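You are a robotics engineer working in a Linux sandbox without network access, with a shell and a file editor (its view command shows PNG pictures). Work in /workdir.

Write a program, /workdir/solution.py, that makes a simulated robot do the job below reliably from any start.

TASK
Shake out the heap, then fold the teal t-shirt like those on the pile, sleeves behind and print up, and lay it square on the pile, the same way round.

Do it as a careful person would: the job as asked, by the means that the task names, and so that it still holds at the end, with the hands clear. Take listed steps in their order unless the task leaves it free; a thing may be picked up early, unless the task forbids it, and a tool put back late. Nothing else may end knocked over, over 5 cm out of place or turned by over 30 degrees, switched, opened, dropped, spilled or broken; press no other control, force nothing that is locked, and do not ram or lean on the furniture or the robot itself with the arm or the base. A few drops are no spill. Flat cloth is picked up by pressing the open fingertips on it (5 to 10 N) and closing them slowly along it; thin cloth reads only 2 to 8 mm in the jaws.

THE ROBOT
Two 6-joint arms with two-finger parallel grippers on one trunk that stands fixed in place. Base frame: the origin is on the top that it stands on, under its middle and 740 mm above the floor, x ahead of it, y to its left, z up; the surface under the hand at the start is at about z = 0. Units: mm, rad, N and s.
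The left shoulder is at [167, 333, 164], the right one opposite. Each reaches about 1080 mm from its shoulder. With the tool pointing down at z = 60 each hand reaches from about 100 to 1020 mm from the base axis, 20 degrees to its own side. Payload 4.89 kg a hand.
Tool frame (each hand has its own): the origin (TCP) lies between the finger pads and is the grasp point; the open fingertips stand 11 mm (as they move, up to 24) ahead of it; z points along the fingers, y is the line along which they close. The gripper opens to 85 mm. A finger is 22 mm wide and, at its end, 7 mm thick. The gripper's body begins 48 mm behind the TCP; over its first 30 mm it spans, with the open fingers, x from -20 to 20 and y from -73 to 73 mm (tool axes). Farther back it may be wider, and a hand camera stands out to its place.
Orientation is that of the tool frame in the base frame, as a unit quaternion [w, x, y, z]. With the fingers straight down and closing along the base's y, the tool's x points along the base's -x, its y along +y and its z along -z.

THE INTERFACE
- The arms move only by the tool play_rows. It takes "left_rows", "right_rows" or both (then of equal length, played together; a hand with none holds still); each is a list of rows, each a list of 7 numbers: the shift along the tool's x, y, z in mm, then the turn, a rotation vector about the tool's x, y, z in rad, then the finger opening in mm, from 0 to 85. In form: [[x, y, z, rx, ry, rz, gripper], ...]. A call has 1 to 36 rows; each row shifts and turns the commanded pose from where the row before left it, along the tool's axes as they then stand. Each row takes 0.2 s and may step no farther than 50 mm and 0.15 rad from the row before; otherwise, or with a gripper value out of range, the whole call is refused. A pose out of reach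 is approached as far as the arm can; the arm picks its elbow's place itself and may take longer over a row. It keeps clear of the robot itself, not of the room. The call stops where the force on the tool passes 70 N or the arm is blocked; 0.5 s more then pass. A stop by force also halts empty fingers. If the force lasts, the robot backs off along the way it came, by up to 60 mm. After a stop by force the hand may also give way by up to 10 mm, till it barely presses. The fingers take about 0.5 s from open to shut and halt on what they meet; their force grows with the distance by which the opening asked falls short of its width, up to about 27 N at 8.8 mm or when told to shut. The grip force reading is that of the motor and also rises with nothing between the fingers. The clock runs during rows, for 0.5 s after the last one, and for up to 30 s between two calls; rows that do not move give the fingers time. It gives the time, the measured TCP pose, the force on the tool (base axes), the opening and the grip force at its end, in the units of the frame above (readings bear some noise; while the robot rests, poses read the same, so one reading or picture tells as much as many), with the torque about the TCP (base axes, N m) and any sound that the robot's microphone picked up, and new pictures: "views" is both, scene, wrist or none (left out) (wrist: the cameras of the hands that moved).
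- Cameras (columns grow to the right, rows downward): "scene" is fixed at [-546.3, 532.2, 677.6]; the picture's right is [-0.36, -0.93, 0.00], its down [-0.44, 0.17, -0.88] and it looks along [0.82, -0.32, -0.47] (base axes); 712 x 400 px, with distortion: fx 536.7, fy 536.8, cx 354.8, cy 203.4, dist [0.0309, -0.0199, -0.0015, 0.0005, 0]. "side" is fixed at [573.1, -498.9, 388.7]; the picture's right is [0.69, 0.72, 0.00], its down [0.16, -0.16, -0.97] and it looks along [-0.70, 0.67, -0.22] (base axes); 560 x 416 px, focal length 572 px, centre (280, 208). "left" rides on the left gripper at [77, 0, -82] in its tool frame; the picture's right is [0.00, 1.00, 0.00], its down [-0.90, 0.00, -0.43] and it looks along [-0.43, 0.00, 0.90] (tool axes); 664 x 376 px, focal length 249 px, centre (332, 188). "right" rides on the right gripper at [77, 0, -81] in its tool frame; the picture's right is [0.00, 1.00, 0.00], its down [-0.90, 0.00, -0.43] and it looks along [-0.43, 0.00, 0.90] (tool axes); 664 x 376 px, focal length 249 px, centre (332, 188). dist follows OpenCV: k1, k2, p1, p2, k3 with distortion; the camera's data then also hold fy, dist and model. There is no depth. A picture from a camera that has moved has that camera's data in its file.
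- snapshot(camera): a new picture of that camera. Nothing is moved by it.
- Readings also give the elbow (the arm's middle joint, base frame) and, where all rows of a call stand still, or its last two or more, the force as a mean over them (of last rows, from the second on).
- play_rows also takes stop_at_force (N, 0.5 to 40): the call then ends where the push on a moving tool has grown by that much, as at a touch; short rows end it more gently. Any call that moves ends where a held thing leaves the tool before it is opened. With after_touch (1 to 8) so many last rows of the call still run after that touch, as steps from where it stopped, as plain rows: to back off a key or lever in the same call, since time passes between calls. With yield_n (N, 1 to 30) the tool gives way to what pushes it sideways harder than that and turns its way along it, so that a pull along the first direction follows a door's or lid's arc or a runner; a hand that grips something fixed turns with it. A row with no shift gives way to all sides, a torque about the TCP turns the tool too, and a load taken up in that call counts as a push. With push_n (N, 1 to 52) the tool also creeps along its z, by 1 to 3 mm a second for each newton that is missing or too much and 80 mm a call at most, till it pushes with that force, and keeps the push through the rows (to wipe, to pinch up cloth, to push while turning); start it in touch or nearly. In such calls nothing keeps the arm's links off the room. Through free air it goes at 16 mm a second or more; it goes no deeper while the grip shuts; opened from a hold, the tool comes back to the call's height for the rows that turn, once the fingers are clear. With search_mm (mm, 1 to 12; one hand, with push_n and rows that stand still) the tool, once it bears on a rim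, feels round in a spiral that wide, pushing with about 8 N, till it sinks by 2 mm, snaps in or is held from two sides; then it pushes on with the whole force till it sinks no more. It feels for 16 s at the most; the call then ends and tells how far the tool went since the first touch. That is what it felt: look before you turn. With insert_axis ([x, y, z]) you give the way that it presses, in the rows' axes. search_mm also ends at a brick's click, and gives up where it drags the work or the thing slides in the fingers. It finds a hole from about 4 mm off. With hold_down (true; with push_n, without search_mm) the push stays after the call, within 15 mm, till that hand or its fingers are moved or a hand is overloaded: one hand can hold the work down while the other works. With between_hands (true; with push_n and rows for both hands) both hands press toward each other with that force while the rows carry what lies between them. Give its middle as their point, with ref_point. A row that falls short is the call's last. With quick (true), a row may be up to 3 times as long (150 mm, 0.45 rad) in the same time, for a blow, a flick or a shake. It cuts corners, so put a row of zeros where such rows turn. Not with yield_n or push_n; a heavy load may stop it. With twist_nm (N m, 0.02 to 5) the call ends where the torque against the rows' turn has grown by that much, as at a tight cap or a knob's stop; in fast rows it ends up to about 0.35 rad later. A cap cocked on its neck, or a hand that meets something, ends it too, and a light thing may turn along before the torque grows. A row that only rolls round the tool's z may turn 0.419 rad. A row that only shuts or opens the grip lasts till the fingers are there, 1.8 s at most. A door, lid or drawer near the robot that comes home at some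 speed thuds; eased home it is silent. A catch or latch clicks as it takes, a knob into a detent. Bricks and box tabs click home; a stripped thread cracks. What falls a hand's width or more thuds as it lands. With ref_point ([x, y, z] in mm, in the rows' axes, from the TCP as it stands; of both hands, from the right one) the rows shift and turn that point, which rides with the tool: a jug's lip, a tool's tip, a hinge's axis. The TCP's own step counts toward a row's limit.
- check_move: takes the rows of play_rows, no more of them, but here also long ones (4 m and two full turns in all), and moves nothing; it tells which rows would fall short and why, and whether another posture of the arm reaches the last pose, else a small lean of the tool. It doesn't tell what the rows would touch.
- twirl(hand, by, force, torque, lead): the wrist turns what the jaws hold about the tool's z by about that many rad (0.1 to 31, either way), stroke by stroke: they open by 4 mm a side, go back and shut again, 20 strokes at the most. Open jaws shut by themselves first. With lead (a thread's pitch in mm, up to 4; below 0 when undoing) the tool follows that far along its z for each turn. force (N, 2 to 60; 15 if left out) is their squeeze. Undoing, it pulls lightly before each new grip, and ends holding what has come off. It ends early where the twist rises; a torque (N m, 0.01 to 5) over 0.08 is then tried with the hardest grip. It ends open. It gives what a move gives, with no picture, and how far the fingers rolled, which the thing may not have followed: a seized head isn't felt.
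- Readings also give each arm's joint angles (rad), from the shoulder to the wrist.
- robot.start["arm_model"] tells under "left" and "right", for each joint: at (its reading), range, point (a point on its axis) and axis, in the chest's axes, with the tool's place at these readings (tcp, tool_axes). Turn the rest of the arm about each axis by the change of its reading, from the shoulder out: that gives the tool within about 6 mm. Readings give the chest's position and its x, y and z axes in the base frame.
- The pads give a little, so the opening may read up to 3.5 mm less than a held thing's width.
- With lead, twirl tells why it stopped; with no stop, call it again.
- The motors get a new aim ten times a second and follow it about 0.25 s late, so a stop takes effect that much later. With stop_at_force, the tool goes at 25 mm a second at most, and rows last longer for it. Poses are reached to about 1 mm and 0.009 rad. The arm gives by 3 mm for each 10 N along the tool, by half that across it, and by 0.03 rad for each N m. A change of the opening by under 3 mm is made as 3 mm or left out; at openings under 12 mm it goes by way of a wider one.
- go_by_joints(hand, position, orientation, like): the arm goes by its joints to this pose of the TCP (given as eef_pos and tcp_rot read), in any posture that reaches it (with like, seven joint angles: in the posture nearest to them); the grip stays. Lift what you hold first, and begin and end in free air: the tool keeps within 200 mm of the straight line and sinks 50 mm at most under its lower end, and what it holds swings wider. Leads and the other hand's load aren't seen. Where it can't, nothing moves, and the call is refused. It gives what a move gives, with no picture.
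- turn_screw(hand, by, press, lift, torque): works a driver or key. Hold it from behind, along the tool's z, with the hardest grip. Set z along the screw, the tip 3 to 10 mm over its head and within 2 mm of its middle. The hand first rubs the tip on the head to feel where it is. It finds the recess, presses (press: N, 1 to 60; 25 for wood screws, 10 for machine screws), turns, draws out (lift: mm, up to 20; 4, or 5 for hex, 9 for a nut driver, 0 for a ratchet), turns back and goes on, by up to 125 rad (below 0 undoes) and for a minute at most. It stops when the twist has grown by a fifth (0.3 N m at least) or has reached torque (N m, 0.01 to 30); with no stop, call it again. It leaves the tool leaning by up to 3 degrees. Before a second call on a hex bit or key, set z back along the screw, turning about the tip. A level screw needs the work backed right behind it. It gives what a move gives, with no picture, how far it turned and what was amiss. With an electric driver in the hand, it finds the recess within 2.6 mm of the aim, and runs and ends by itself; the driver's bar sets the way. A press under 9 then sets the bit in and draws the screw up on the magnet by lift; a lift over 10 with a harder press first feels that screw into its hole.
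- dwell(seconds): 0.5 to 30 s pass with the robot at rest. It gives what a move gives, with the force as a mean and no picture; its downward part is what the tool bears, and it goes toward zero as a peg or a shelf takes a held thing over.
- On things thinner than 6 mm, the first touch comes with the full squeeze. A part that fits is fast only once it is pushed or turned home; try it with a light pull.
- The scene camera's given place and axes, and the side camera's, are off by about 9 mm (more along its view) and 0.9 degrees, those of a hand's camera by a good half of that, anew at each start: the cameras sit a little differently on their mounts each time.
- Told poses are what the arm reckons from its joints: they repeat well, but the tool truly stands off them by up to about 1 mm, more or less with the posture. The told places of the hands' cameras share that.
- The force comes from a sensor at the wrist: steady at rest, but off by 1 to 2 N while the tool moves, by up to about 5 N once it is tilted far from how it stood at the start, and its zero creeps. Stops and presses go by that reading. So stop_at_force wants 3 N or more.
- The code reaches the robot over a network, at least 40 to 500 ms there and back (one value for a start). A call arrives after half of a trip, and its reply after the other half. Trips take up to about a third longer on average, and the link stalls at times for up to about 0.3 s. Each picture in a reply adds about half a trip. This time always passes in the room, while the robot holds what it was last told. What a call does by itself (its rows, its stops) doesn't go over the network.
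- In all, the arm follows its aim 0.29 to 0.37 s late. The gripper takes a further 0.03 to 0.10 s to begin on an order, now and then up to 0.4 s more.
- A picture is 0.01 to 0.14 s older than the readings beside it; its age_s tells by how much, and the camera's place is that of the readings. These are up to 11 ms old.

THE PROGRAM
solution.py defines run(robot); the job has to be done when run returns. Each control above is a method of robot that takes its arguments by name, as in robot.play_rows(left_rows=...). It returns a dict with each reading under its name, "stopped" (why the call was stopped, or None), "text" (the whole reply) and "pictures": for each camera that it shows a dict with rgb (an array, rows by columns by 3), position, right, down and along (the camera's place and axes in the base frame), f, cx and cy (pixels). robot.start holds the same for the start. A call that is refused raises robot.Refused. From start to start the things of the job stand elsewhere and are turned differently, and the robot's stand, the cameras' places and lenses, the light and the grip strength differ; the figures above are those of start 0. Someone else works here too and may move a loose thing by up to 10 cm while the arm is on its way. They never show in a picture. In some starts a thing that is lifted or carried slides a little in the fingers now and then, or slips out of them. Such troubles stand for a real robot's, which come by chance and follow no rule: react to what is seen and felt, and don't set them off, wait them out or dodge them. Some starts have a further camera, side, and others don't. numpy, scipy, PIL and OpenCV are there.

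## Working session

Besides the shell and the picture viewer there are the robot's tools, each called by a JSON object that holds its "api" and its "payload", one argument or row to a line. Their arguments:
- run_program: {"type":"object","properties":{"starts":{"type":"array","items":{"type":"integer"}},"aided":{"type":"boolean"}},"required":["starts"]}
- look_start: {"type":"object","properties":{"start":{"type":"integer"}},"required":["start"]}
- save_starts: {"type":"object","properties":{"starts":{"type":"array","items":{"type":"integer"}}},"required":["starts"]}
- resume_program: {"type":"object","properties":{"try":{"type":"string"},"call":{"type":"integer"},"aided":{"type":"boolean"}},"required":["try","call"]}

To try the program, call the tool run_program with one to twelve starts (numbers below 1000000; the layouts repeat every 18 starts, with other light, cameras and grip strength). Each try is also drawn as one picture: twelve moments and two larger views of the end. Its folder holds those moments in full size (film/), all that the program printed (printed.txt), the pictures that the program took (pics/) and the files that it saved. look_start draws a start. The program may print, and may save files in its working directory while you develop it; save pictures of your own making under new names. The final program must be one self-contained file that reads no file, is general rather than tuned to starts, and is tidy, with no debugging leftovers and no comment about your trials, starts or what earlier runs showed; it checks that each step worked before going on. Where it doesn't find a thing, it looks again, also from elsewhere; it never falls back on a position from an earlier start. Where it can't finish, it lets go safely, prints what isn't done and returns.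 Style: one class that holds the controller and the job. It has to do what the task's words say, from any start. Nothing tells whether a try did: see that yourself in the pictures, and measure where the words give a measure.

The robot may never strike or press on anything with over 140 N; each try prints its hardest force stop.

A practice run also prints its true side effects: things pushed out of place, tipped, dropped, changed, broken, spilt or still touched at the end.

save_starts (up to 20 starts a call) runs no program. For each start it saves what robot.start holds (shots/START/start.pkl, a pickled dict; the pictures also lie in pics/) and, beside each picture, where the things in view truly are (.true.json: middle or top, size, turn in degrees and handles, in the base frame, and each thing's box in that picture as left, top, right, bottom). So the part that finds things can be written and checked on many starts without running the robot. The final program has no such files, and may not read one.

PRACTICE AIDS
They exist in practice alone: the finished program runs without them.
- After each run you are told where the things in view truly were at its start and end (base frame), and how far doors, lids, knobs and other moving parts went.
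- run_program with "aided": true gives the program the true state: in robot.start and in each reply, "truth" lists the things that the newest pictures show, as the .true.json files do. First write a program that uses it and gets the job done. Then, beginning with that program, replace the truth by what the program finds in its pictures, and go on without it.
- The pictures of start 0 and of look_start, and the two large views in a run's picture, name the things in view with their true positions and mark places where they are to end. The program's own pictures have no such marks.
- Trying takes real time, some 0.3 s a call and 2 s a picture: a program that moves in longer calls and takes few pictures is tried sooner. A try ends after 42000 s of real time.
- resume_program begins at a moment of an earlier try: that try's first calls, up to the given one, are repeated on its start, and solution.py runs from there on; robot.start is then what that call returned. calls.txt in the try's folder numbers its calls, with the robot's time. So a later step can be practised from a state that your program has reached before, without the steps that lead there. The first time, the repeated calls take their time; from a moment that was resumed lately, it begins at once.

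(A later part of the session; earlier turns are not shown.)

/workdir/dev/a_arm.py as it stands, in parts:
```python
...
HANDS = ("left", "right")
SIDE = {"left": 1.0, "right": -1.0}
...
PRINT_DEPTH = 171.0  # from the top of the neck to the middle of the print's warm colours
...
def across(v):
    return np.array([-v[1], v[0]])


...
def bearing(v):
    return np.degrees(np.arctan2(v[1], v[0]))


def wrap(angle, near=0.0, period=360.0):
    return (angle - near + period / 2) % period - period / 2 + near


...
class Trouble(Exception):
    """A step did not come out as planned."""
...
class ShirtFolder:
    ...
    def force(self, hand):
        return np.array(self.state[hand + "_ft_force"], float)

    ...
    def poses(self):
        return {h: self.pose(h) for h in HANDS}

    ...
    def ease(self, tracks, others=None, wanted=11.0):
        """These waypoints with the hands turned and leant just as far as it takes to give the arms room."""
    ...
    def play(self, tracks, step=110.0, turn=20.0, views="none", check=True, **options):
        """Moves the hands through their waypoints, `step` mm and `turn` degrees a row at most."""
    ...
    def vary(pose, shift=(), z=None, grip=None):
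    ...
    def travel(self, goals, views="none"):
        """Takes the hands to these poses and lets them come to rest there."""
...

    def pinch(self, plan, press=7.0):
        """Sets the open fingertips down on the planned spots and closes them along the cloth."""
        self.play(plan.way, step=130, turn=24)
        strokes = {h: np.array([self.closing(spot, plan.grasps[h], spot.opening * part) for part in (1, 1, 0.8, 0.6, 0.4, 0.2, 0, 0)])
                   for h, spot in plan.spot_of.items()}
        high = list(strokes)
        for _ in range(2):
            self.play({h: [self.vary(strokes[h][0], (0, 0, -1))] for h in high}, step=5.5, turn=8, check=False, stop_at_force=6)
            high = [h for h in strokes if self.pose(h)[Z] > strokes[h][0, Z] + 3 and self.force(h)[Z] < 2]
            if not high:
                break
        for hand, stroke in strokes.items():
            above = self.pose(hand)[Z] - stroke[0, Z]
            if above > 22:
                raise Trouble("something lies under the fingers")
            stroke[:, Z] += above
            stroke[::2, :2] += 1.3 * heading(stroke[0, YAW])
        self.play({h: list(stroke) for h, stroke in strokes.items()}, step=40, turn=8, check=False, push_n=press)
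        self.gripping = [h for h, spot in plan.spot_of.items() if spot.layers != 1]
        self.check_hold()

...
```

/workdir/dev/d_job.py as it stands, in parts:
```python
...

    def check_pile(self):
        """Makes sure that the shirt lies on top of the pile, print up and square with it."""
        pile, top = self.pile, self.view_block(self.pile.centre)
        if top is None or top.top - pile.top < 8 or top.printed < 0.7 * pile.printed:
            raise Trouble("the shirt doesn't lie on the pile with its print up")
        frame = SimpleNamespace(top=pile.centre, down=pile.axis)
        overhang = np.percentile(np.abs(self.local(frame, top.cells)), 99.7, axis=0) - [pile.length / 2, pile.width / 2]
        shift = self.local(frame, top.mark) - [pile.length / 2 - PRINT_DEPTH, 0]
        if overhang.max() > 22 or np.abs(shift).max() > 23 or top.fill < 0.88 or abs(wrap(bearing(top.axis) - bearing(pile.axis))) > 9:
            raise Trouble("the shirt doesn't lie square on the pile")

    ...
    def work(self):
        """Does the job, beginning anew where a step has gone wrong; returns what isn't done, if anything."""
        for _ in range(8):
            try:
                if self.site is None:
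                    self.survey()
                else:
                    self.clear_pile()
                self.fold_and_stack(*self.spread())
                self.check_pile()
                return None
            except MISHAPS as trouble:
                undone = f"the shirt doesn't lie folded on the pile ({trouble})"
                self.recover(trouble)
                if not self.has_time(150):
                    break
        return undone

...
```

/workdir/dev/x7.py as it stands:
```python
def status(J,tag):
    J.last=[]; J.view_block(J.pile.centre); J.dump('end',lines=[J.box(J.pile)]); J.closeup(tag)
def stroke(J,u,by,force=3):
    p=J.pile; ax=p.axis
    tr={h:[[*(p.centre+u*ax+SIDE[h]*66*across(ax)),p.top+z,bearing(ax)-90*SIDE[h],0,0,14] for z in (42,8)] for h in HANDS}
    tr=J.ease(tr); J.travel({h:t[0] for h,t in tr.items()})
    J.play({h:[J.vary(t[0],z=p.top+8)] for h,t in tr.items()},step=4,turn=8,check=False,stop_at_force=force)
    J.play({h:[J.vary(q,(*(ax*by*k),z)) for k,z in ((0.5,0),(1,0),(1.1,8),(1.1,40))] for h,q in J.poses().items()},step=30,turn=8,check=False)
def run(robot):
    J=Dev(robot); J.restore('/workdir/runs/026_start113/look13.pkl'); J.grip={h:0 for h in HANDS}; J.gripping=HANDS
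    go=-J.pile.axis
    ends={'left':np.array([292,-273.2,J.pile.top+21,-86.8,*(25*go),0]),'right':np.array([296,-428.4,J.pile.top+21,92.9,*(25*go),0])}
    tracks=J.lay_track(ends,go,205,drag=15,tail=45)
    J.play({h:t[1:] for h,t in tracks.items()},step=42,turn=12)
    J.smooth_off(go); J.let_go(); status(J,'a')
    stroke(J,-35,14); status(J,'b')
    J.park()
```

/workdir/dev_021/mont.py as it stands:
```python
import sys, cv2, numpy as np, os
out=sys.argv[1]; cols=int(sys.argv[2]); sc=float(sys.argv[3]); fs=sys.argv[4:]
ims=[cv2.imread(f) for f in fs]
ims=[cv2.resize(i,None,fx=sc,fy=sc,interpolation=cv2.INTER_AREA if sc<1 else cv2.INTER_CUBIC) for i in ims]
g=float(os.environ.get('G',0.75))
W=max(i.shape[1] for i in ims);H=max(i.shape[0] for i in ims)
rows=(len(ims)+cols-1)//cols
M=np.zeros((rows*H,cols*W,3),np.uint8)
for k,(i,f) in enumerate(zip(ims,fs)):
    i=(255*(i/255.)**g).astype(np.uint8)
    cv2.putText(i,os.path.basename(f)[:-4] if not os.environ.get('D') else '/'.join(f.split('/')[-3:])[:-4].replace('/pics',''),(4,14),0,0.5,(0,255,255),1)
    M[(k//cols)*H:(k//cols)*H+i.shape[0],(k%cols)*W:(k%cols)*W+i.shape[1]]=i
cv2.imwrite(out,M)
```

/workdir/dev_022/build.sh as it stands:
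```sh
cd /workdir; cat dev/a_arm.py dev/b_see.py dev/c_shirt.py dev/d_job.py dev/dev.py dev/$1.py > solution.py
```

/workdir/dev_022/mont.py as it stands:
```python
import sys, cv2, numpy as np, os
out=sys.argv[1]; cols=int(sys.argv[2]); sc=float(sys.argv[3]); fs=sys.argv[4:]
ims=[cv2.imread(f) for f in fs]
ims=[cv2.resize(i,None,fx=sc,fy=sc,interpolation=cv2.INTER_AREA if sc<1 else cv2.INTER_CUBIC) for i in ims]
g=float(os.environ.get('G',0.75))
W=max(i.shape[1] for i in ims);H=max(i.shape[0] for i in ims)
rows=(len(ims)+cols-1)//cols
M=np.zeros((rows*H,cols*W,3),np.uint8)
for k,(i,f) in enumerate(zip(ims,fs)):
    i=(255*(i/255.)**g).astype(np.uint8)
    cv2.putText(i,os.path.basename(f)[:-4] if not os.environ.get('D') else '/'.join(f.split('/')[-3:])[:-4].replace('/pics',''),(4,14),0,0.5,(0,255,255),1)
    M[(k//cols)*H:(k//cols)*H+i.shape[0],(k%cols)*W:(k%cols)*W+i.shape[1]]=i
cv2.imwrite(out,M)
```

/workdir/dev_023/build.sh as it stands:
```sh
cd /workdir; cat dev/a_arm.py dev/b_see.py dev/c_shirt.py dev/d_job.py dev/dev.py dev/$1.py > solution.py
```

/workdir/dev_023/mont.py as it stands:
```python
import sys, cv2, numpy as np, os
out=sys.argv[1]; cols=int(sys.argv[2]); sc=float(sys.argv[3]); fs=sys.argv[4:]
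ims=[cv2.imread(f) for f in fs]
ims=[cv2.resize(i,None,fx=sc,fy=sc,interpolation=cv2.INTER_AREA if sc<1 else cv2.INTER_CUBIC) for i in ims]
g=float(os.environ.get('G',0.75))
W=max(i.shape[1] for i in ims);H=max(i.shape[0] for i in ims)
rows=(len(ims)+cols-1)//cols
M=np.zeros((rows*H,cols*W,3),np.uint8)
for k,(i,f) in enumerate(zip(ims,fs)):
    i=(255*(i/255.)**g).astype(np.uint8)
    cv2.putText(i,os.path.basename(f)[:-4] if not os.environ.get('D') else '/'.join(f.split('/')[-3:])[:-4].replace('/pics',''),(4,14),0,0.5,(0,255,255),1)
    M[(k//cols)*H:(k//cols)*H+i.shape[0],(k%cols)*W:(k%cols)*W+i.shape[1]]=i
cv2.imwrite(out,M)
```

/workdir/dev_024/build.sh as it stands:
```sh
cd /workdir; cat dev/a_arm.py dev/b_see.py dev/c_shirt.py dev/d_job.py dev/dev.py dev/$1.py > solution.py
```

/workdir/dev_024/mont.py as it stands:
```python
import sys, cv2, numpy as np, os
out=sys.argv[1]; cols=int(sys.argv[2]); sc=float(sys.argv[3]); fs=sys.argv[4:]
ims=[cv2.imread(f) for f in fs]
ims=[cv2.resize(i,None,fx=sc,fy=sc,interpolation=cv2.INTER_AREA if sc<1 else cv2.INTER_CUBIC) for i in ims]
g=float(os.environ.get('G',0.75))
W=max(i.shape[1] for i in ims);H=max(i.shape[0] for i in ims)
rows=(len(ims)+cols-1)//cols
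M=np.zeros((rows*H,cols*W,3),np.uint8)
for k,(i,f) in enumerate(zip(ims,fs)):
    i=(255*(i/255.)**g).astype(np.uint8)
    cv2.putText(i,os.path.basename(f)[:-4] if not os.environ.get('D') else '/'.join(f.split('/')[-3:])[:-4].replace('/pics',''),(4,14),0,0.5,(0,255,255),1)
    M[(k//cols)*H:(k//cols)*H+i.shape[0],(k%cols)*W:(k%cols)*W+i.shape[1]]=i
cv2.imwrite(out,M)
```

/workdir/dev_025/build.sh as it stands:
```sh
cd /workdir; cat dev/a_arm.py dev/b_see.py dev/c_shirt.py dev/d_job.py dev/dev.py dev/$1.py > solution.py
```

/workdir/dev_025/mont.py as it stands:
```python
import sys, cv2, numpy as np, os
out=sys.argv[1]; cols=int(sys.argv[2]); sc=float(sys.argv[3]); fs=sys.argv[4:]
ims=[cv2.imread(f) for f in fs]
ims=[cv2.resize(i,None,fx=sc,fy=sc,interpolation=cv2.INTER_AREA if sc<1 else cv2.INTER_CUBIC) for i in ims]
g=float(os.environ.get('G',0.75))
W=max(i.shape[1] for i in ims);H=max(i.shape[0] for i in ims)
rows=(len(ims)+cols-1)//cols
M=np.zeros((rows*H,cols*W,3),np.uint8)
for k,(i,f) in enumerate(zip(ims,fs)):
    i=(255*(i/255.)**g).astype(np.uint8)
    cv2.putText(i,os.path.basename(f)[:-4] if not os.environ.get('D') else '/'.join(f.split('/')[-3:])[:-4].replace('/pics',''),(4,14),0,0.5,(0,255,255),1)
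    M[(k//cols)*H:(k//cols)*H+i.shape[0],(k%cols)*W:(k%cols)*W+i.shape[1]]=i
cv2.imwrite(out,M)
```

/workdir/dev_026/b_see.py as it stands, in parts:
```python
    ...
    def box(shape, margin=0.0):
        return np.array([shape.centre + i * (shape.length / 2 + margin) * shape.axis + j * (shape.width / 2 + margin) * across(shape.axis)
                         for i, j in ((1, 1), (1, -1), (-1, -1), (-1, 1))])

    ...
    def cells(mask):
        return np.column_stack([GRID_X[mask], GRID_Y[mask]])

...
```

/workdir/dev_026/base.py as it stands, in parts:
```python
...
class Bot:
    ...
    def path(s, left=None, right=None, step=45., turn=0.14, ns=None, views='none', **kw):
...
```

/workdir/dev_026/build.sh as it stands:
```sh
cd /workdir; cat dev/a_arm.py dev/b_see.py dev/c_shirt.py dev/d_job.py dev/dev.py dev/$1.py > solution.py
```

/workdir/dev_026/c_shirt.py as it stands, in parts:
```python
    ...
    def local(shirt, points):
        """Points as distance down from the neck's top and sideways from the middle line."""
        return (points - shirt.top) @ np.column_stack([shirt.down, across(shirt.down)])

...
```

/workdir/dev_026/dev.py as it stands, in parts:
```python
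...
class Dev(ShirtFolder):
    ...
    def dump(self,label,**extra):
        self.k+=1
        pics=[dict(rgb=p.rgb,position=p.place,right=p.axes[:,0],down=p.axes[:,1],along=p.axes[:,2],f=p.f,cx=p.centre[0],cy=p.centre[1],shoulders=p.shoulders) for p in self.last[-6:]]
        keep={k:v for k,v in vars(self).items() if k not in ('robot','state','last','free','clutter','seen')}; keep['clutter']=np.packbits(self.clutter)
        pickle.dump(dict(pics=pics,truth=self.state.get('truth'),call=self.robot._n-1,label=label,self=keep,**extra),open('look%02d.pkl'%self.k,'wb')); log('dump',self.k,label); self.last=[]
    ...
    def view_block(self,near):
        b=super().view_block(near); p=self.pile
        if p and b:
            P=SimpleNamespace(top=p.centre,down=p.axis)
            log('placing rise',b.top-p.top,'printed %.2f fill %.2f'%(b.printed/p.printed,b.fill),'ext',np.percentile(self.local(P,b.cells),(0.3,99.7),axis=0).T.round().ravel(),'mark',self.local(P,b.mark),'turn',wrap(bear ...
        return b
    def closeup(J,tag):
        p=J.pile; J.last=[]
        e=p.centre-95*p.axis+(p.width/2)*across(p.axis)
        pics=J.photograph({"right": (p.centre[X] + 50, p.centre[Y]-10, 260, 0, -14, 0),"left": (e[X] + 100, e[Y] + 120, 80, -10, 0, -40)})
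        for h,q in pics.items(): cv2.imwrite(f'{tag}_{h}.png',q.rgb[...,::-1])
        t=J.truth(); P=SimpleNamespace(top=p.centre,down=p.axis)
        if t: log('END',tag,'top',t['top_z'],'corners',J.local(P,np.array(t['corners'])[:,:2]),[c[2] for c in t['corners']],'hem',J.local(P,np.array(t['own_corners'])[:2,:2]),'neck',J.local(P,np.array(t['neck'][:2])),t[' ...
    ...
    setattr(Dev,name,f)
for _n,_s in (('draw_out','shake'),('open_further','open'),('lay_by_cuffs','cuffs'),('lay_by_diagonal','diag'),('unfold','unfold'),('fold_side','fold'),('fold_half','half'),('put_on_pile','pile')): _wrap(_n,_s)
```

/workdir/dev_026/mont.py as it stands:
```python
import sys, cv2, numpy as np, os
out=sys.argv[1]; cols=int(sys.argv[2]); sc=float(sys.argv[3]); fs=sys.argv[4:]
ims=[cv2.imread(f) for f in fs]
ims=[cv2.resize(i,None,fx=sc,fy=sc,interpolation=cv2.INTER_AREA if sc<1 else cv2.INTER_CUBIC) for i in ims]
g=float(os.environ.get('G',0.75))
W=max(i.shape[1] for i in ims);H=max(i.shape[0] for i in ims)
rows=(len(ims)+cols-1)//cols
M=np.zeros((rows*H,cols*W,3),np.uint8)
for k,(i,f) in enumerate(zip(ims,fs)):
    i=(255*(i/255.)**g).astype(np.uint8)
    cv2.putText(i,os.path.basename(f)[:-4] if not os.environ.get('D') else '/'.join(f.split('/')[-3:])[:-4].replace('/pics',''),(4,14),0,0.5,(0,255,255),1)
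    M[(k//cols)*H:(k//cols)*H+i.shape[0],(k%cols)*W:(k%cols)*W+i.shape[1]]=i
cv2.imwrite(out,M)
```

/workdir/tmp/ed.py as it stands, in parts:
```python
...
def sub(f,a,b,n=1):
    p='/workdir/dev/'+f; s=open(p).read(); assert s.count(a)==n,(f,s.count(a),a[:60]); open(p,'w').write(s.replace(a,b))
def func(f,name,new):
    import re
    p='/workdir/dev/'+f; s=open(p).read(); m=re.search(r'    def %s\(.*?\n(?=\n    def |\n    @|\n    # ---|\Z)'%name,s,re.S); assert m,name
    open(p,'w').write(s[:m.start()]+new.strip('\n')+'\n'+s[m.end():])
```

```bash
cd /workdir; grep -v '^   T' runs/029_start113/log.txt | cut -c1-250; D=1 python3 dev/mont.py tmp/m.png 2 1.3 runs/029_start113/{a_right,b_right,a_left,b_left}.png
```

```text
run 220 of 205  w0 t45 z100,100
#2 t=331.8 w=2249  l:[293.1,-273.7,81.2,-86.7,-24.1,-1.5] F[0.5,0,0.4] M[-0.06,-0.04,-0.01] g7.2 r:[296.3,-428.6,81.8,92.8,-25.2,-1.4] F[1.1,0.1,1.0] M[0.04,-0.06,-0.09] g7.2
#3 t=334.6 w=2277  l:[267.1,-275.7,109.4,-86.6,-31.1,-1.4] F[-0.2,-0.5,-1.5] M[0.07,0.13,-0.04] g27.2 r:[269,-429.7,109.4,92.9,-31.7,-1.2] F[-0.4,-1.1,-0.3] M[0.12,-0.04,-0.11] g27.2
#4 t=336.0 w=2278  l:[293.6,-273.7,153.5,-86.6,-30.9,-1.6] F[-0.6,-0.1,-1.4] M[0.01,0.05,-0.01] g27.2 r:[296.3,-428.8,152.7,92.9,-31.7,-1.1] F[-0.2,-1,-0.2] M[0.11,-0.04,-0.09] g27.2
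#6 t=338.6 w=2280  l:[486.7,-19.4,420.2,0,-18,-14.0] F[-0.8,0,0.1] M[0,-0.11,0.01] g84.8 r:[487.1,-347.4,419.8,0.5,-17.9,-0.2] F[-0.2,-0.6,0.0] M[0.09,-0.04,-0.03] g85.2
placing rise 25.0 printed 0.94 fill 0.98 ext [-118.0, 119.0, -103.0, 112.0] mark [-68.3, 3.2] turn -2.0
dump 14 end
#8 t=341.7 w=2282  l:[375.4,-130.2,79.5,-10.1,-0,-39.8] F[-1,-0.3,2.6] M[0.27,-0.11,0.08] g84.8 r:[422.2,-358.3,260.3,-0.1,-14.1,-0.1] F[0.1,0.3,-0.1] M[-0.05,-0.03,0.04] g85.2
END a top 98.0 corners [[-119.3, -96.6], [98.7, -100.2], [116.3, 86.3], [-110.5, 97.3]] [82.0, 87.0, 67.0, 81.0] hem [[123.6, 65.0], [98.7, -72.2]] neck [106.6, 8.6] 70.0
#10 t=345.1 w=2285  l:[335.3,-283.8,101.9,-88.1,0.1,-0.2] F[0,0.1,0.5] M[-0.01,0,0.0] g14.0 r:[340.4,-415.1,100.9,91.7,-0.1,-0.1] F[1.2,-0.5,0.0] M[0.07,0.16,0.04] g13.5
#11 t=348.0 w=2312 stopped in row 9 (left hand): the force  l:[335.7,-284.1,72.6,-88.1,0.1,-0.2] F[-0.3,0.9,2.5] M[-0.1,-0.04,0.01] g14.0 r:[341.1,-415,71.8,91.9,0.2,0.3] F[0.5,-0.1,1.9] M[0.09,0.08,0.02] g13.5
#12 t=350.0 w=2334  l:[351,-282.6,111.4,-88.1,-0.2,0.2] F[-0.2,0,0.3] M[0.01,-0.03,0.01] g14.0 r:[355.8,-414.4,111.9,91.9,0.2,0.2] F[-0.1,-0.2,-0.5] M[0.03,-0.01,0.0] g13.5
#14 t=352.8 w=2336  l:[486.1,-17.6,419.8,0,-17.8,-14.2] F[-0.8,-0.4,0.3] M[0.08,-0.11,-0.01] g85.2 r:[487.9,-347.5,419.5,0,-17.8,-0.1] F[0,-0.5,0.2] M[0.07,-0.04,-0.02] g85.2
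placing rise 22.7 printed 1.06 fill 0.98 ext [-116.0, 119.0, -105.0, 113.0] mark [-64.0, 6.7] turn -2.0
dump 15 end
#16 t=355.8 w=2339  l:[374.4,-130.4,80.5,-9.9,0.1,-40.0] F[-1,-0.4,2.7] M[0.3,-0.14,0.09] g85.2 r:[422.7,-358.5,260.7,0,-14.1,0.1] F[0.5,-0.7,0.3] M[0.09,0.06,-0.02] g85.2
END b top 98.0 corners [[-112.3, -97.8], [100.7, -101.3], [117.3, 86.3], [-107.4, 98.2]] [85.0, 83.0, 66.0, 82.0] hem [[124.6, 65.0], [99.8, -71.2]] neck [107.6, 8.6] 69.0
#18 t=358.9 w=2341  l:[419.5,439.1,381.3,0.1,-0.2,-0.0] F[-0.1,-0.2,0.2] M[0.01,-0.03,-0.01] g85.2 r:[419.5,-359.2,380,-0.1,0.1,0.1] F[-0.1,-0.3,-0.5] M[0.03,-0.01,-0.01] g85.2
```

View /workdir/tmp/m.png

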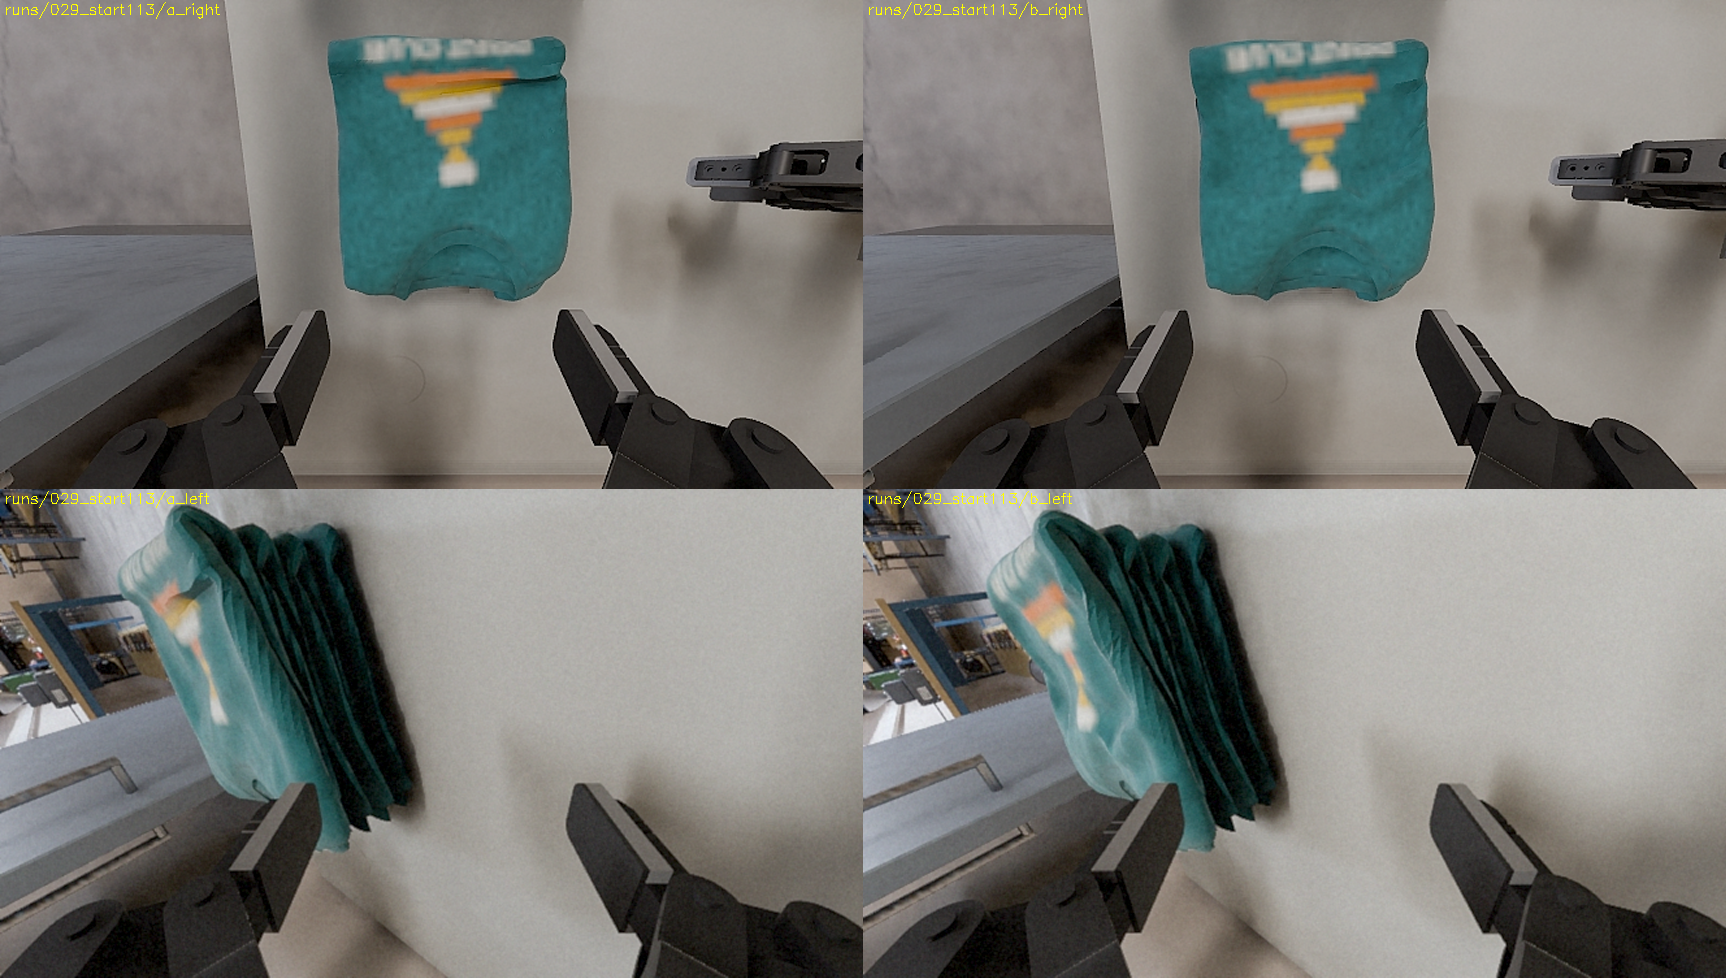

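```bash
cd /workdir; sed -i "s/    stroke(J,-35,14); status(J,'b')/    stroke(J,66,14); status(J,'b'); stroke(J,72,12); status(J,'c')/" dev/x7.py; sh dev/build.sh x7
```

```text
(no output)
```

{"api": "resume_program", "payload": {
  "try": "026_start113",
  "call": 171,
  "aided": true
}}

```text
start 113: the program ran to its end; ended at 373 s after 26 calls; force stops 0; side effects: none; picture: runs/030_start113/film.png
truly, at the start (base frame, mm): teal t-shirt middle [176.0, 40.0, 35.0], its own corners (two of the hem, then the upper outer ends) [[257.0, 35.0, 2.0], [181.0, 17.0, 1.0], [159.0, 138.0, 1.0], [237.0, -33.0, 3.0]], the middle of its top edge [85.0, 93.0, 2.0], 17% lying open; washing tub middle [337.0, 472.0, 30.0], turned 9.0 degrees; boxed spool middle [490.0, 850.0, 315.0], turned 0.0 degrees; boxed spool middle [660.0, 852.0, 315.0], turned 0.0 degrees; folded teal t-shirt middle [372.0, -346.0, 52.0], turned -90.0 degrees; folded teal t-shirt middle [384.0, -346.0, 31.0], turned -89.0 degrees
truly, at the end (base frame, mm): teal t-shirt middle [368.0, -346.0, 74.0], its own corners (two of the hem, then the upper outer ends) [[493.0, -284.0, 65.0], [478.0, -425.0, 67.0], [408.0, -311.0, 70.0], [379.0, -365.0, 71.0]], the middle of its top edge [487.0, -336.0, 66.0], 28% lying open; folded teal t-shirt middle [372.0, -346.0, 52.0], turned -90.0 degrees; folded teal t-shirt middle [384.0, -346.0, 31.0], turned -89.0 degrees; folded teal t-shirt middle [375.0, -343.0, 10.0], turned -91.0 degrees; washing tub middle [337.0, 472.0, 30.0], turned 9.0 degrees; boxed spool middle [490.0, 850.0, 315.0], turned 0.0 degrees; boxed spool middle [405.0, 857.0, 315.0], turned 0.0 degrees; boxed spool middle [320.0, 853.0, 315.0], turned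 0.0 degrees
```

```bash
cd /workdir; grep -E '^(placing|END)|stopped' runs/030_start113/log.txt | cut -c1-250; D=1 python3 dev/mont.py tmp/m.png 3 0.95 runs/030_start113/{a,b,c}_right.png runs/030_start113/{a,b,c}_left.png
```

```text
placing rise 24.9 printed 0.93 fill 0.97 ext [-119.0, 118.0, -105.0, 112.0] mark [-69.0, 4.9] turn -2.0
END a top 97.0 corners [[-119.2, -95.6], [97.6, -103.2], [112.5, 92.4], [-109.5, 97.2]] [83.0, 89.0, 69.0, 81.0] hem [[121.5, 62.1], [98.4, -81.2]] neck [106.5, 6.6] 68.0
#11 t=348.1 w=142 stopped in row 9 (left hand): the force  l:[436.8,-279.7,71.6,-88.1,-0.2,-0.0] F[0.3,1,2.5] M[-0.08,0.02,0.01] g14.0 r:[441.3,-411.4,72.9,91.8,0.2,-0.1] F[0,0,2.1] M[0.04,0.02,0.01] g13.5
placing rise 25.6 printed 1.04 fill 0.97 ext [-116.0, 120.0, -104.0, 112.0] mark [-62.9, 6.0] turn -2.0
END b top 93.0 corners [[-115.2, -95.7], [102.6, -103.3], [114.5, 91.4], [-106.4, 98.1]] [85.0, 77.0, 64.0, 83.0] hem [[122.4, 61.1], [102.4, -80.3]] neck [113.6, 8.3] 66.0
#19 t=362.2 w=189 stopped in row 9 (right hand): the force l:[442.6,-279.8,73,-88.1,0.2,0.0] F[0.3,0.7,1.1] M[-0.07,0.04,-0.01] g14.0 r:[447.4,-411.5,72.5,92.1,0,-0.0] F[0.2,-0.1,2.2] M[0.04,0.05,0.02] g14.0
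placing rise 26.0 printed 1.06 fill 0.97 ext [-115.0, 121.0, -104.0, 111.0] mark [-59.4, 4.8] turn -2.0
END c top 94.0 corners [[-113.3, -96.8], [103.6, -103.4], [114.5, 91.4], [-105.5, 97.1]] [86.0, 76.0, 64.0, 85.0] hem [[122.4, 60.1], [102.4, -80.3]] neck [114.6, 8.3] 66.0
```

View /workdir/tmp/m.png

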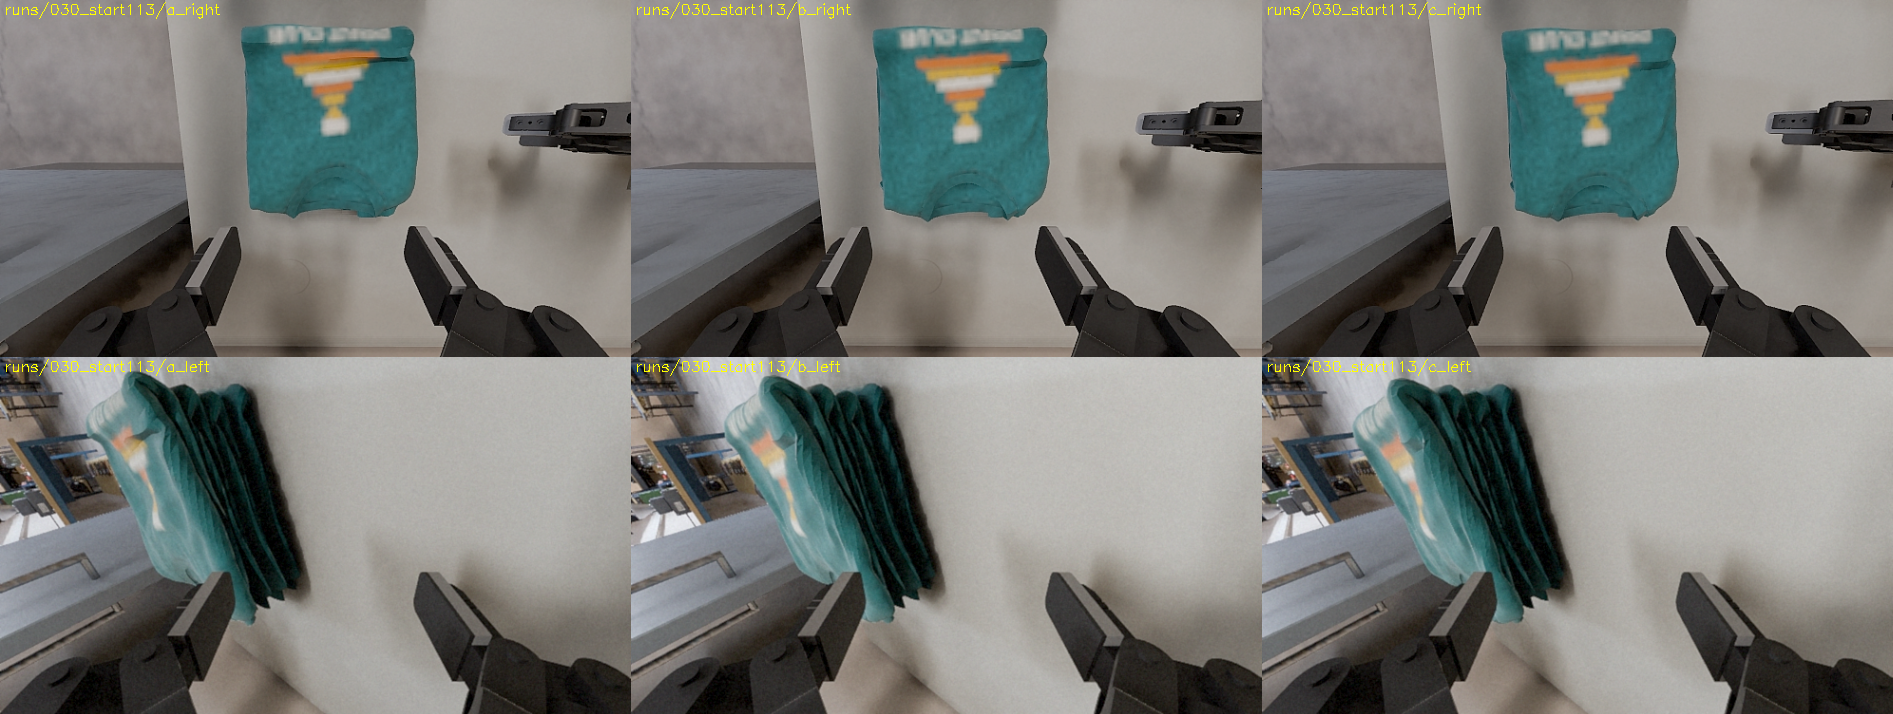

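```bash
cd /workdir; python3 - <<'EOF'
p='/workdir/dev/x7.py'; s=open(p).read()
s=s.replace("stroke(J,66,14); status(J,'b'); stroke(J,72,12); status(J,'c')","stroke(J,-50,125); status(J,'b')")
s=s.replace("((0.5,0),(1,0),(1.1,8),(1.1,40))","((0.2,0.5),(1,0.5),(1.03,8),(1.03,40))").replace("step=30,turn=8","step=16,turn=8")
open(p,'w').write(s)
EOF
sh dev/build.sh x7
```

```text
(no output)
```

{"api": "resume_program", "payload": {
  "try": "026_start113",
  "call": 171,
  "aided": true
}}

```text
start 113: the program ran to its end; ended at 360 s after 18 calls; force stops 0; side effects: none; picture: runs/031_start113/film.png
truly, at the start (base frame, mm): teal t-shirt middle [176.0, 40.0, 35.0], its own corners (two of the hem, then the upper outer ends) [[257.0, 35.0, 2.0], [181.0, 17.0, 1.0], [159.0, 138.0, 1.0], [237.0, -33.0, 3.0]], the middle of its top edge [85.0, 93.0, 2.0], 17% lying open; washing tub middle [337.0, 472.0, 30.0], turned 9.0 degrees; boxed spool middle [490.0, 850.0, 315.0], turned 0.0 degrees; boxed spool middle [660.0, 852.0, 315.0], turned 0.0 degrees; folded teal t-shirt middle [372.0, -346.0, 52.0], turned -90.0 degrees; folded teal t-shirt middle [384.0, -346.0, 31.0], turned -89.0 degrees
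truly, at the end (base frame, mm): teal t-shirt middle [459.0, -343.0, 66.0], its own corners (two of the hem, then the upper outer ends) [[517.0, -290.0, 2.0], [498.0, -410.0, 36.0], [495.0, -305.0, 66.0], [482.0, -361.0, 75.0]], the middle of its top edge [528.0, -336.0, 2.0], 23% lying open; folded teal t-shirt middle [372.0, -346.0, 52.0], turned -90.0 degrees; folded teal t-shirt middle [384.0, -346.0, 31.0], turned -89.0 degrees; folded teal t-shirt middle [375.0, -343.0, 10.0], turned -91.0 degrees; washing tub middle [337.0, 472.0, 30.0], turned 9.0 degrees; boxed spool middle [490.0, 850.0, 315.0], turned 0.0 degrees; boxed spool middle [405.0, 857.0, 315.0], turned 0.0 degrees; boxed spool middle [320.0, 853.0, 315.0], turned 0.0 degrees
```

```bash
cd /workdir; cat > tmp/e29.py <<'EOF'
import sys; sys.path.insert(0,'/workdir/tmp')
from ed import *
A,D='a_arm.py','d_job.py'
sub(A,'''    def pinch(self, plan, press=7.0):''','''    def touch_down(self, goals, force):
        """Lowers the hands towards these poses, each till it presses with this force."""
        high = list(goals)
        for _ in range(2):
            self.play({h: [goals[h]] for h in high}, step=5.5, turn=8, check=False, stop_at_force=force)
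            high = [h for h in goals if self.pose(h)[Z] > goals[h][Z] + 4 and self.force(h)[Z] < force / 3]
            if not high:
                break

    def pinch(self, plan, press=7.0):''')
sub(A,'''        high = list(strokes)
        for _ in range(2):
            self.play({h: [self.vary(strokes[h][0], (0, 0, -1))] for h in high}, step=5.5, turn=8, check=False, stop_at_force=6)
            high = [h for h in strokes if self.pose(h)[Z] > strokes[h][0, Z] + 3 and self.force(h)[Z] < 2]
            if not high:
                break
''','''        self.touch_down({h: self.vary(stroke[0], (0, 0, -1)) for h, stroke in strokes.items()}, 6)
''')
func(D,'check_pile','''    def view_top(self):
        """The shirt on top of the pile, with its cells and the error in its print's place in the pile's frame."""
        pile, top = self.pile, self.view_block(self.pile.centre)
        if top is None or top.top - pile.top < 8 or top.printed < 0.7 * pile.printed:
            raise Trouble("the shirt doesn't lie on the pile with its print up")
        frame = SimpleNamespace(top=pile.centre, down=pile.axis)
        top.cells, top.shift = self.local(frame, top.cells), self.local(frame, top.mark) - [pile.length / 2 - PRINT_DEPTH, 0]
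        return top

    def draw_taut(self, way):
        """Sets the fingertips lightly on the shirt's shoulders and draws them this far towards the collar."""
        pile = self.pile
        above = self.ease({h: [[*(pile.centre + 58 * pile.axis + 66 * SIDE[h] * across(pile.axis)), pile.top + 48,
                                bearing(pile.axis) - 90 * SIDE[h], 0, 0, 14]] for h in HANDS})
        self.travel({h: track[0] for h, track in above.items()})
        self.touch_down({h: self.vary(track[0], z=pile.top + 9) for h, track in above.items()}, 3)
        self.play({h: [self.vary(pose, (*pile.axis * way * part, z)) for part, z in ((0.5, 0), (1, 0), (1.1, 8), (1.1, 45))]
                   for h, pose in self.poses().items()}, step=30, turn=8, check=False)

    def square_up(self):
        """Draws the shirt's collar level with the pile's edge, and makes sure that the shirt lies square with the pile."""
        pile, top = self.pile, self.view_top()
        for _ in range(2):
            short = pile.length / 2 + 7 - np.percentile(top.cells[:, 0], 99.7)
            short = np.clip(-top.shift[0] - 3, short, short + 5)
            if short > 3.5:
                self.draw_taut(short + 5)
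                top = self.view_top()
        overhang = np.percentile(np.abs(top.cells), 99.7, axis=0) - [pile.length / 2, pile.width / 2]
        if overhang.max() > 22 or np.abs(top.shift).max() > 23 or top.fill < 0.88 or abs(wrap(bearing(top.axis) - bearing(pile.axis))) > 9:
            raise Trouble("the shirt doesn't lie square on the pile")
''')
sub(D,"self.check_pile()","self.square_up()")
sub('dev.py',"""    def check_pile(self):
        self.last=[]
        try: super().check_pile()
        finally: self.dump('end',lines=[self.box(self.pile)])""","""    def view_top(self):
        self.last=[]
        try: return super().view_top()
        finally: self.dump('end',lines=[self.box(self.pile)])""")
sub('dev.py',"('put_on_pile','pile'))","('put_on_pile','pile'),('draw_taut','taut'))")
sub('x7.py',"""status(J,'a')
    stroke(J,-50,125); status(J,'b')""","""J.closeup('a'); J.square_up(); J.closeup('b')""")
EOF
python3 tmp/e29.py; sh dev/build.sh x7
```

```text
(no output)
```

{"api": "resume_program", "payload": {
  "try": "026_start113",
  "call": 171,
  "aided": true
}}

```text
start 113: the program ran to its end; ended at 359 s after 18 calls; force stops 0; side effects: none; picture: runs/032_start113/film.png
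truly, at the start (base frame, mm): teal t-shirt middle [176.0, 40.0, 35.0], its own corners (two of the hem, then the upper outer ends) [[257.0, 35.0, 2.0], [181.0, 17.0, 1.0], [159.0, 138.0, 1.0], [237.0, -33.0, 3.0]], the middle of its top edge [85.0, 93.0, 2.0], 17% lying open; washing tub middle [337.0, 472.0, 30.0], turned 9.0 degrees; boxed spool middle [490.0, 850.0, 315.0], turned 0.0 degrees; boxed spool middle [660.0, 852.0, 315.0], turned 0.0 degrees; folded teal t-shirt middle [372.0, -346.0, 52.0], turned -90.0 degrees; folded teal t-shirt middle [384.0, -346.0, 31.0], turned -89.0 degrees
truly, at the end (base frame, mm): teal t-shirt middle [368.0, -347.0, 74.0], its own corners (two of the hem, then the upper outer ends) [[495.0, -283.0, 65.0], [476.0, -421.0, 66.0], [406.0, -317.0, 67.0], [382.0, -369.0, 71.0]], the middle of its top edge [486.0, -337.0, 67.0], 28% lying open; folded teal t-shirt middle [372.0, -346.0, 52.0], turned -90.0 degrees; folded teal t-shirt middle [384.0, -346.0, 31.0], turned -89.0 degrees; folded teal t-shirt middle [375.0, -343.0, 10.0], turned -91.0 degrees; washing tub middle [337.0, 472.0, 30.0], turned 9.0 degrees; boxed spool middle [490.0, 850.0, 315.0], turned 0.0 degrees; boxed spool middle [405.0, 857.0, 315.0], turned 0.0 degrees; boxed spool middle [320.0, 853.0, 315.0], turned 0.0 degrees
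```

```bash
cd /workdir; grep -E '^(placing|END|>>)|stopped' runs/032_start113/log.txt | cut -c1-250; D=1 python3 dev/mont.py tmp/m.png 2 1.1 runs/032_start113/{a,b}_right.png runs/032_start113/{a,b}_left.png; grep -E '^(>>|dump|TROUBLE|pile|run|NOT|LEAN|placing|END|block|misfit|flap|edges)' runs/026_start114/log.txt | cut -c1-140 | sed 's/^pile.*site/site/; s/misfit \[\]/mf/' | tr '\n' '|' | sed 's/dump/\ndump/g'
```

```text
END a top 100.0 corners [[-119.2, -95.6], [96.6, -104.1], [115.5, 91.3], [-109.5, 97.2]] [82.0, 93.0, 67.0, 82.0] hem [[124.4, 60.0], [97.6, -75.1]] neck [105.4, 4.6] 69.0
placing rise 25.1 printed 0.94 fill 0.97 ext [-118.0, 120.0, -107.0, 112.0] mark [-67.3, 3.7] turn -2.7
>> draw_taut
#11 t=347.6 w=167 stopped in row 8 (right hand): the force l:[429.2,-280.7,73.3,-87.7,-0.2,0.1] F[0.2,0.1,1.4] M[-0.02,-0.02,0.01] g14.0 r:[434,-412.1,73,91.9,0,-0.2] F[-0.4,-0.8,1.7] M[0.09,-0.01,0.0] g13.5
placing rise 25.4 printed 1.04 fill 0.98 ext [-114.0, 121.0, -106.0, 112.0] mark [-62.5, 4.0] turn -2.0
END b top 93.0 corners [[-114.3, -97.7], [103.6, -103.4], [117.5, 93.3], [-106.5, 97.1]] [84.0, 83.0, 67.0, 84.0] hem [[124.4, 61.0], [100.6, -76.3]] neck [113.5, 7.3] 67.0
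site [178.0, 168.0] -30.0 middle 69.9|
dump 1 |>> draw_out|
dump 2 shake|>> open_further|run 510 of 470  w0 t70 z43,43|
dump 3 open|>> draw_out|
dump 4 shake|>> open_further|run 515 of 470  w0 t70 z43,43|
dump 5 open|mf 52792.0 39856.0 0.0|>> lay_by_cuffs|run 407 of 365  w0 t70 z43,43|
dump 6 cuffs|mf 41412.0 27092.0 20.0|flap (True, [[127.0, 114.0], [123.0, -86.0], [235.0, 113.0], [218.0, -87.0]]) up True|>> unfold|
dump 7 unfold|mf 3556.0 680.0 0.0|flap None up True|>> lay_by_cuffs|site [178.0, 168.0] -30.0 middle 69.9|run 376 of 365  w0 t69 z43,80|
dump 8 cuffs|mf 42640.0 27500.0 0.0|flap (True, [[131.0, 94.0], [127.0, -106.0], [227.0, 90.0], [227.0, -110.0]]) up False|>> unfold|
dump 9 unfold|mf 28244.0 10336.0 4712.0|flap None up False|>> lay_by_cuffs|run 407 of 365  w0 t70 z43,43|
dump 10 cuffs|mf 39572.0 26080.0 0.0|flap (True, [[121.0, 108.0], [119.0, -92.0], [215.0, 108.0], [215.0, -92.0]]) up True|>> unfold|
dump 11 unfold|mf 3748.0 864.0 0.0|flap None up True|>> lay_by_cuffs|site [178.0, 168.0] -30.0 middle 69.9|run 376 of 365  w0 t69 z43,80|
dump 12 cuffs|mf 42352.0 27160.0 0.0|flap (True, [[136.0, 105.0], [129.0, -95.0], [230.0, 101.0], [228.0, -99.0]]) up False|>> unfold|
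dump 13 unfold|mf 7484.0 2756.0 76.0|flap None up False|>> lay_by_cuffs|run 407 of 365  w0 t70 z43,43|
dump 14 cuffs|mf 39352.0 25684.0 0.0|flap (True, [[123.0, 107.0], [121.0, -93.0], [216.0, 107.0], [222.0, -93.0]]) up True|>> unfold|
dump 15 unfold|mf 3012.0 164.0 0.0|flap None up True|>> lay_by_cuffs|site [178.0, 168.0] -30.0 middle 69.9|run 376 of 365  w0 t70 z43,80|
dump 16 cuffs|mf 42880.0 27704.0 32.0|flap (True, [[131.0, 98.0], [127.0, -102.0], [222.0, 95.0], [225.0, -106.0]]) up False|>> unfold|TROUBLE the fingers hold no cloth|
dump 17 unfold!|mf 43852.0 27752.0 124.0|flap (True, [[137.0, 92.0], [126.0, -108.0], [235.0, 81.0], [217.0, -119.0]]) up False|>> unfold|
dump 18 unfold|mf 3588.0 1020.0 0.0|mf 3652.0 1088.0 0.0|mf 3652.0 1088.0 0.0|>> fold_side|
dump 19 fold|misfit ['left'] 2292.0 1036.0 0.0|edges [93, 95, 98, 94, 94] [-154, -260, -174, -175, -171]|misfit ['left'] 2292.0 1036.0 0.0|edges [93, 95, 98, 94, 94] [-154, -260, -174, -175, -171]|>> fold_side|
dump 20 fold|misfit ['left', 'right'] 1836.0 1836.0 0.0|edges [94, 100, 100, 96, 98] [-96, -101, -100, -94, -81]|misfit ['left', 'right'] 1836.0 1836.0 0.0|edges [94, 100, 100, 96, 98] [-96, -101, -100, -94, -81]|>> fold_half|
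dump 21 half|misfit ['left', 'right', 'length'] 1696.0 1696.0 136.0|edges [100, 106, 108] [-100, -99, -94]|block 232.0 202.6 1.0 [[-13.4, 46.2], [-1.2, -87.9], [92.4, 57.8], [107.4, -45.8]] [11.9, -1.8] 45.0|placing rise -0.8 printed 1.00 fill 0.99 ext [-116.0, 115.0, -102.0, 102.0] mark [-73.7, 6.4] turn -0.8|misfit ['left', 'right', 'length'] 1696.0 1696.0 136.0|edges [100, 106, 108] [-100, -99, -94]|block 232.0 202.6 1.0 [[-13.4, 46.2], [-1.2, -87.9], [92.4, 57.8], [107.4, -45.8]] [11.9, -1.8] 45.0|>> put_on_pile|LEAN 30|run 210 of 195  w0 t45 z98,98|placing rise 26.0 printed 1.00 fill 0.94 ext [-123.0, 113.0, -107.0, 104.0] mark [-59.6, 0.0] turn -1.6|
dump 22 end|END a top 108.0 corners [[97.5, -96.1], [83.0, 101.4], [-113.3, 97.1], [-117.6, -91.9]] [70.0, 64.0, 88.0, 81.0] hem [[92.6, 47.0], [70.8, -|
```

View /workdir/tmp/m.png

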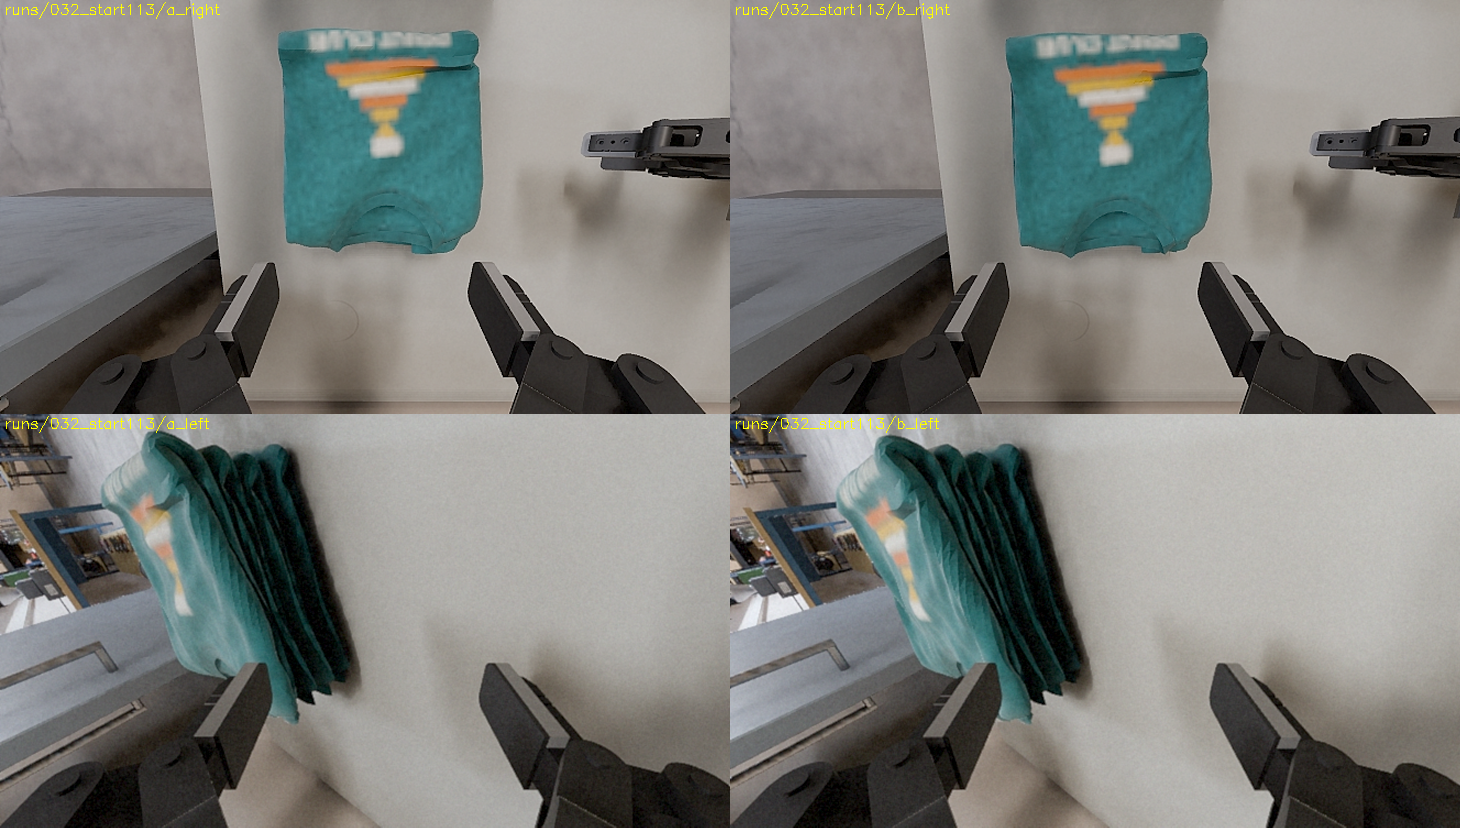

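```bash
cd /workdir; cat > tmp/e30.py <<'EOF'
import sys; sys.path.insert(0,'/workdir/tmp')
from ed import *
A,D='a_arm.py','d_job.py'
sub(D,'''    def draw_taut(self, way):
        """Sets the fingertips lightly on the shirt's shoulders and draws them this far towards the collar."""''','''    def draw_taut(self, place, way):
        """Sets the fingertips lightly on the shirt, `place` beyond the pile's middle, and draws them by `way` towards the collar."""''')
sub(D,"pile.centre + 58 * pile.axis","pile.centre + place * pile.axis")
sub(D,'''        for _ in range(2):
            short =''','''        for places in ((-35, 60), (60,)):
            short =''')
sub(D,'''                self.draw_taut(short + 5)
''','''                for place in places:
                    self.draw_taut(place, min(short + 7, 15))
''')
EOF
python3 tmp/e30.py; sh dev/build.sh x7; U1=520 RES=2 COLS=5 python3 dev/sh.py 026:114:8,9,12,13,18 026:118:8,9,14,31,32
```

```text
(no output)
```

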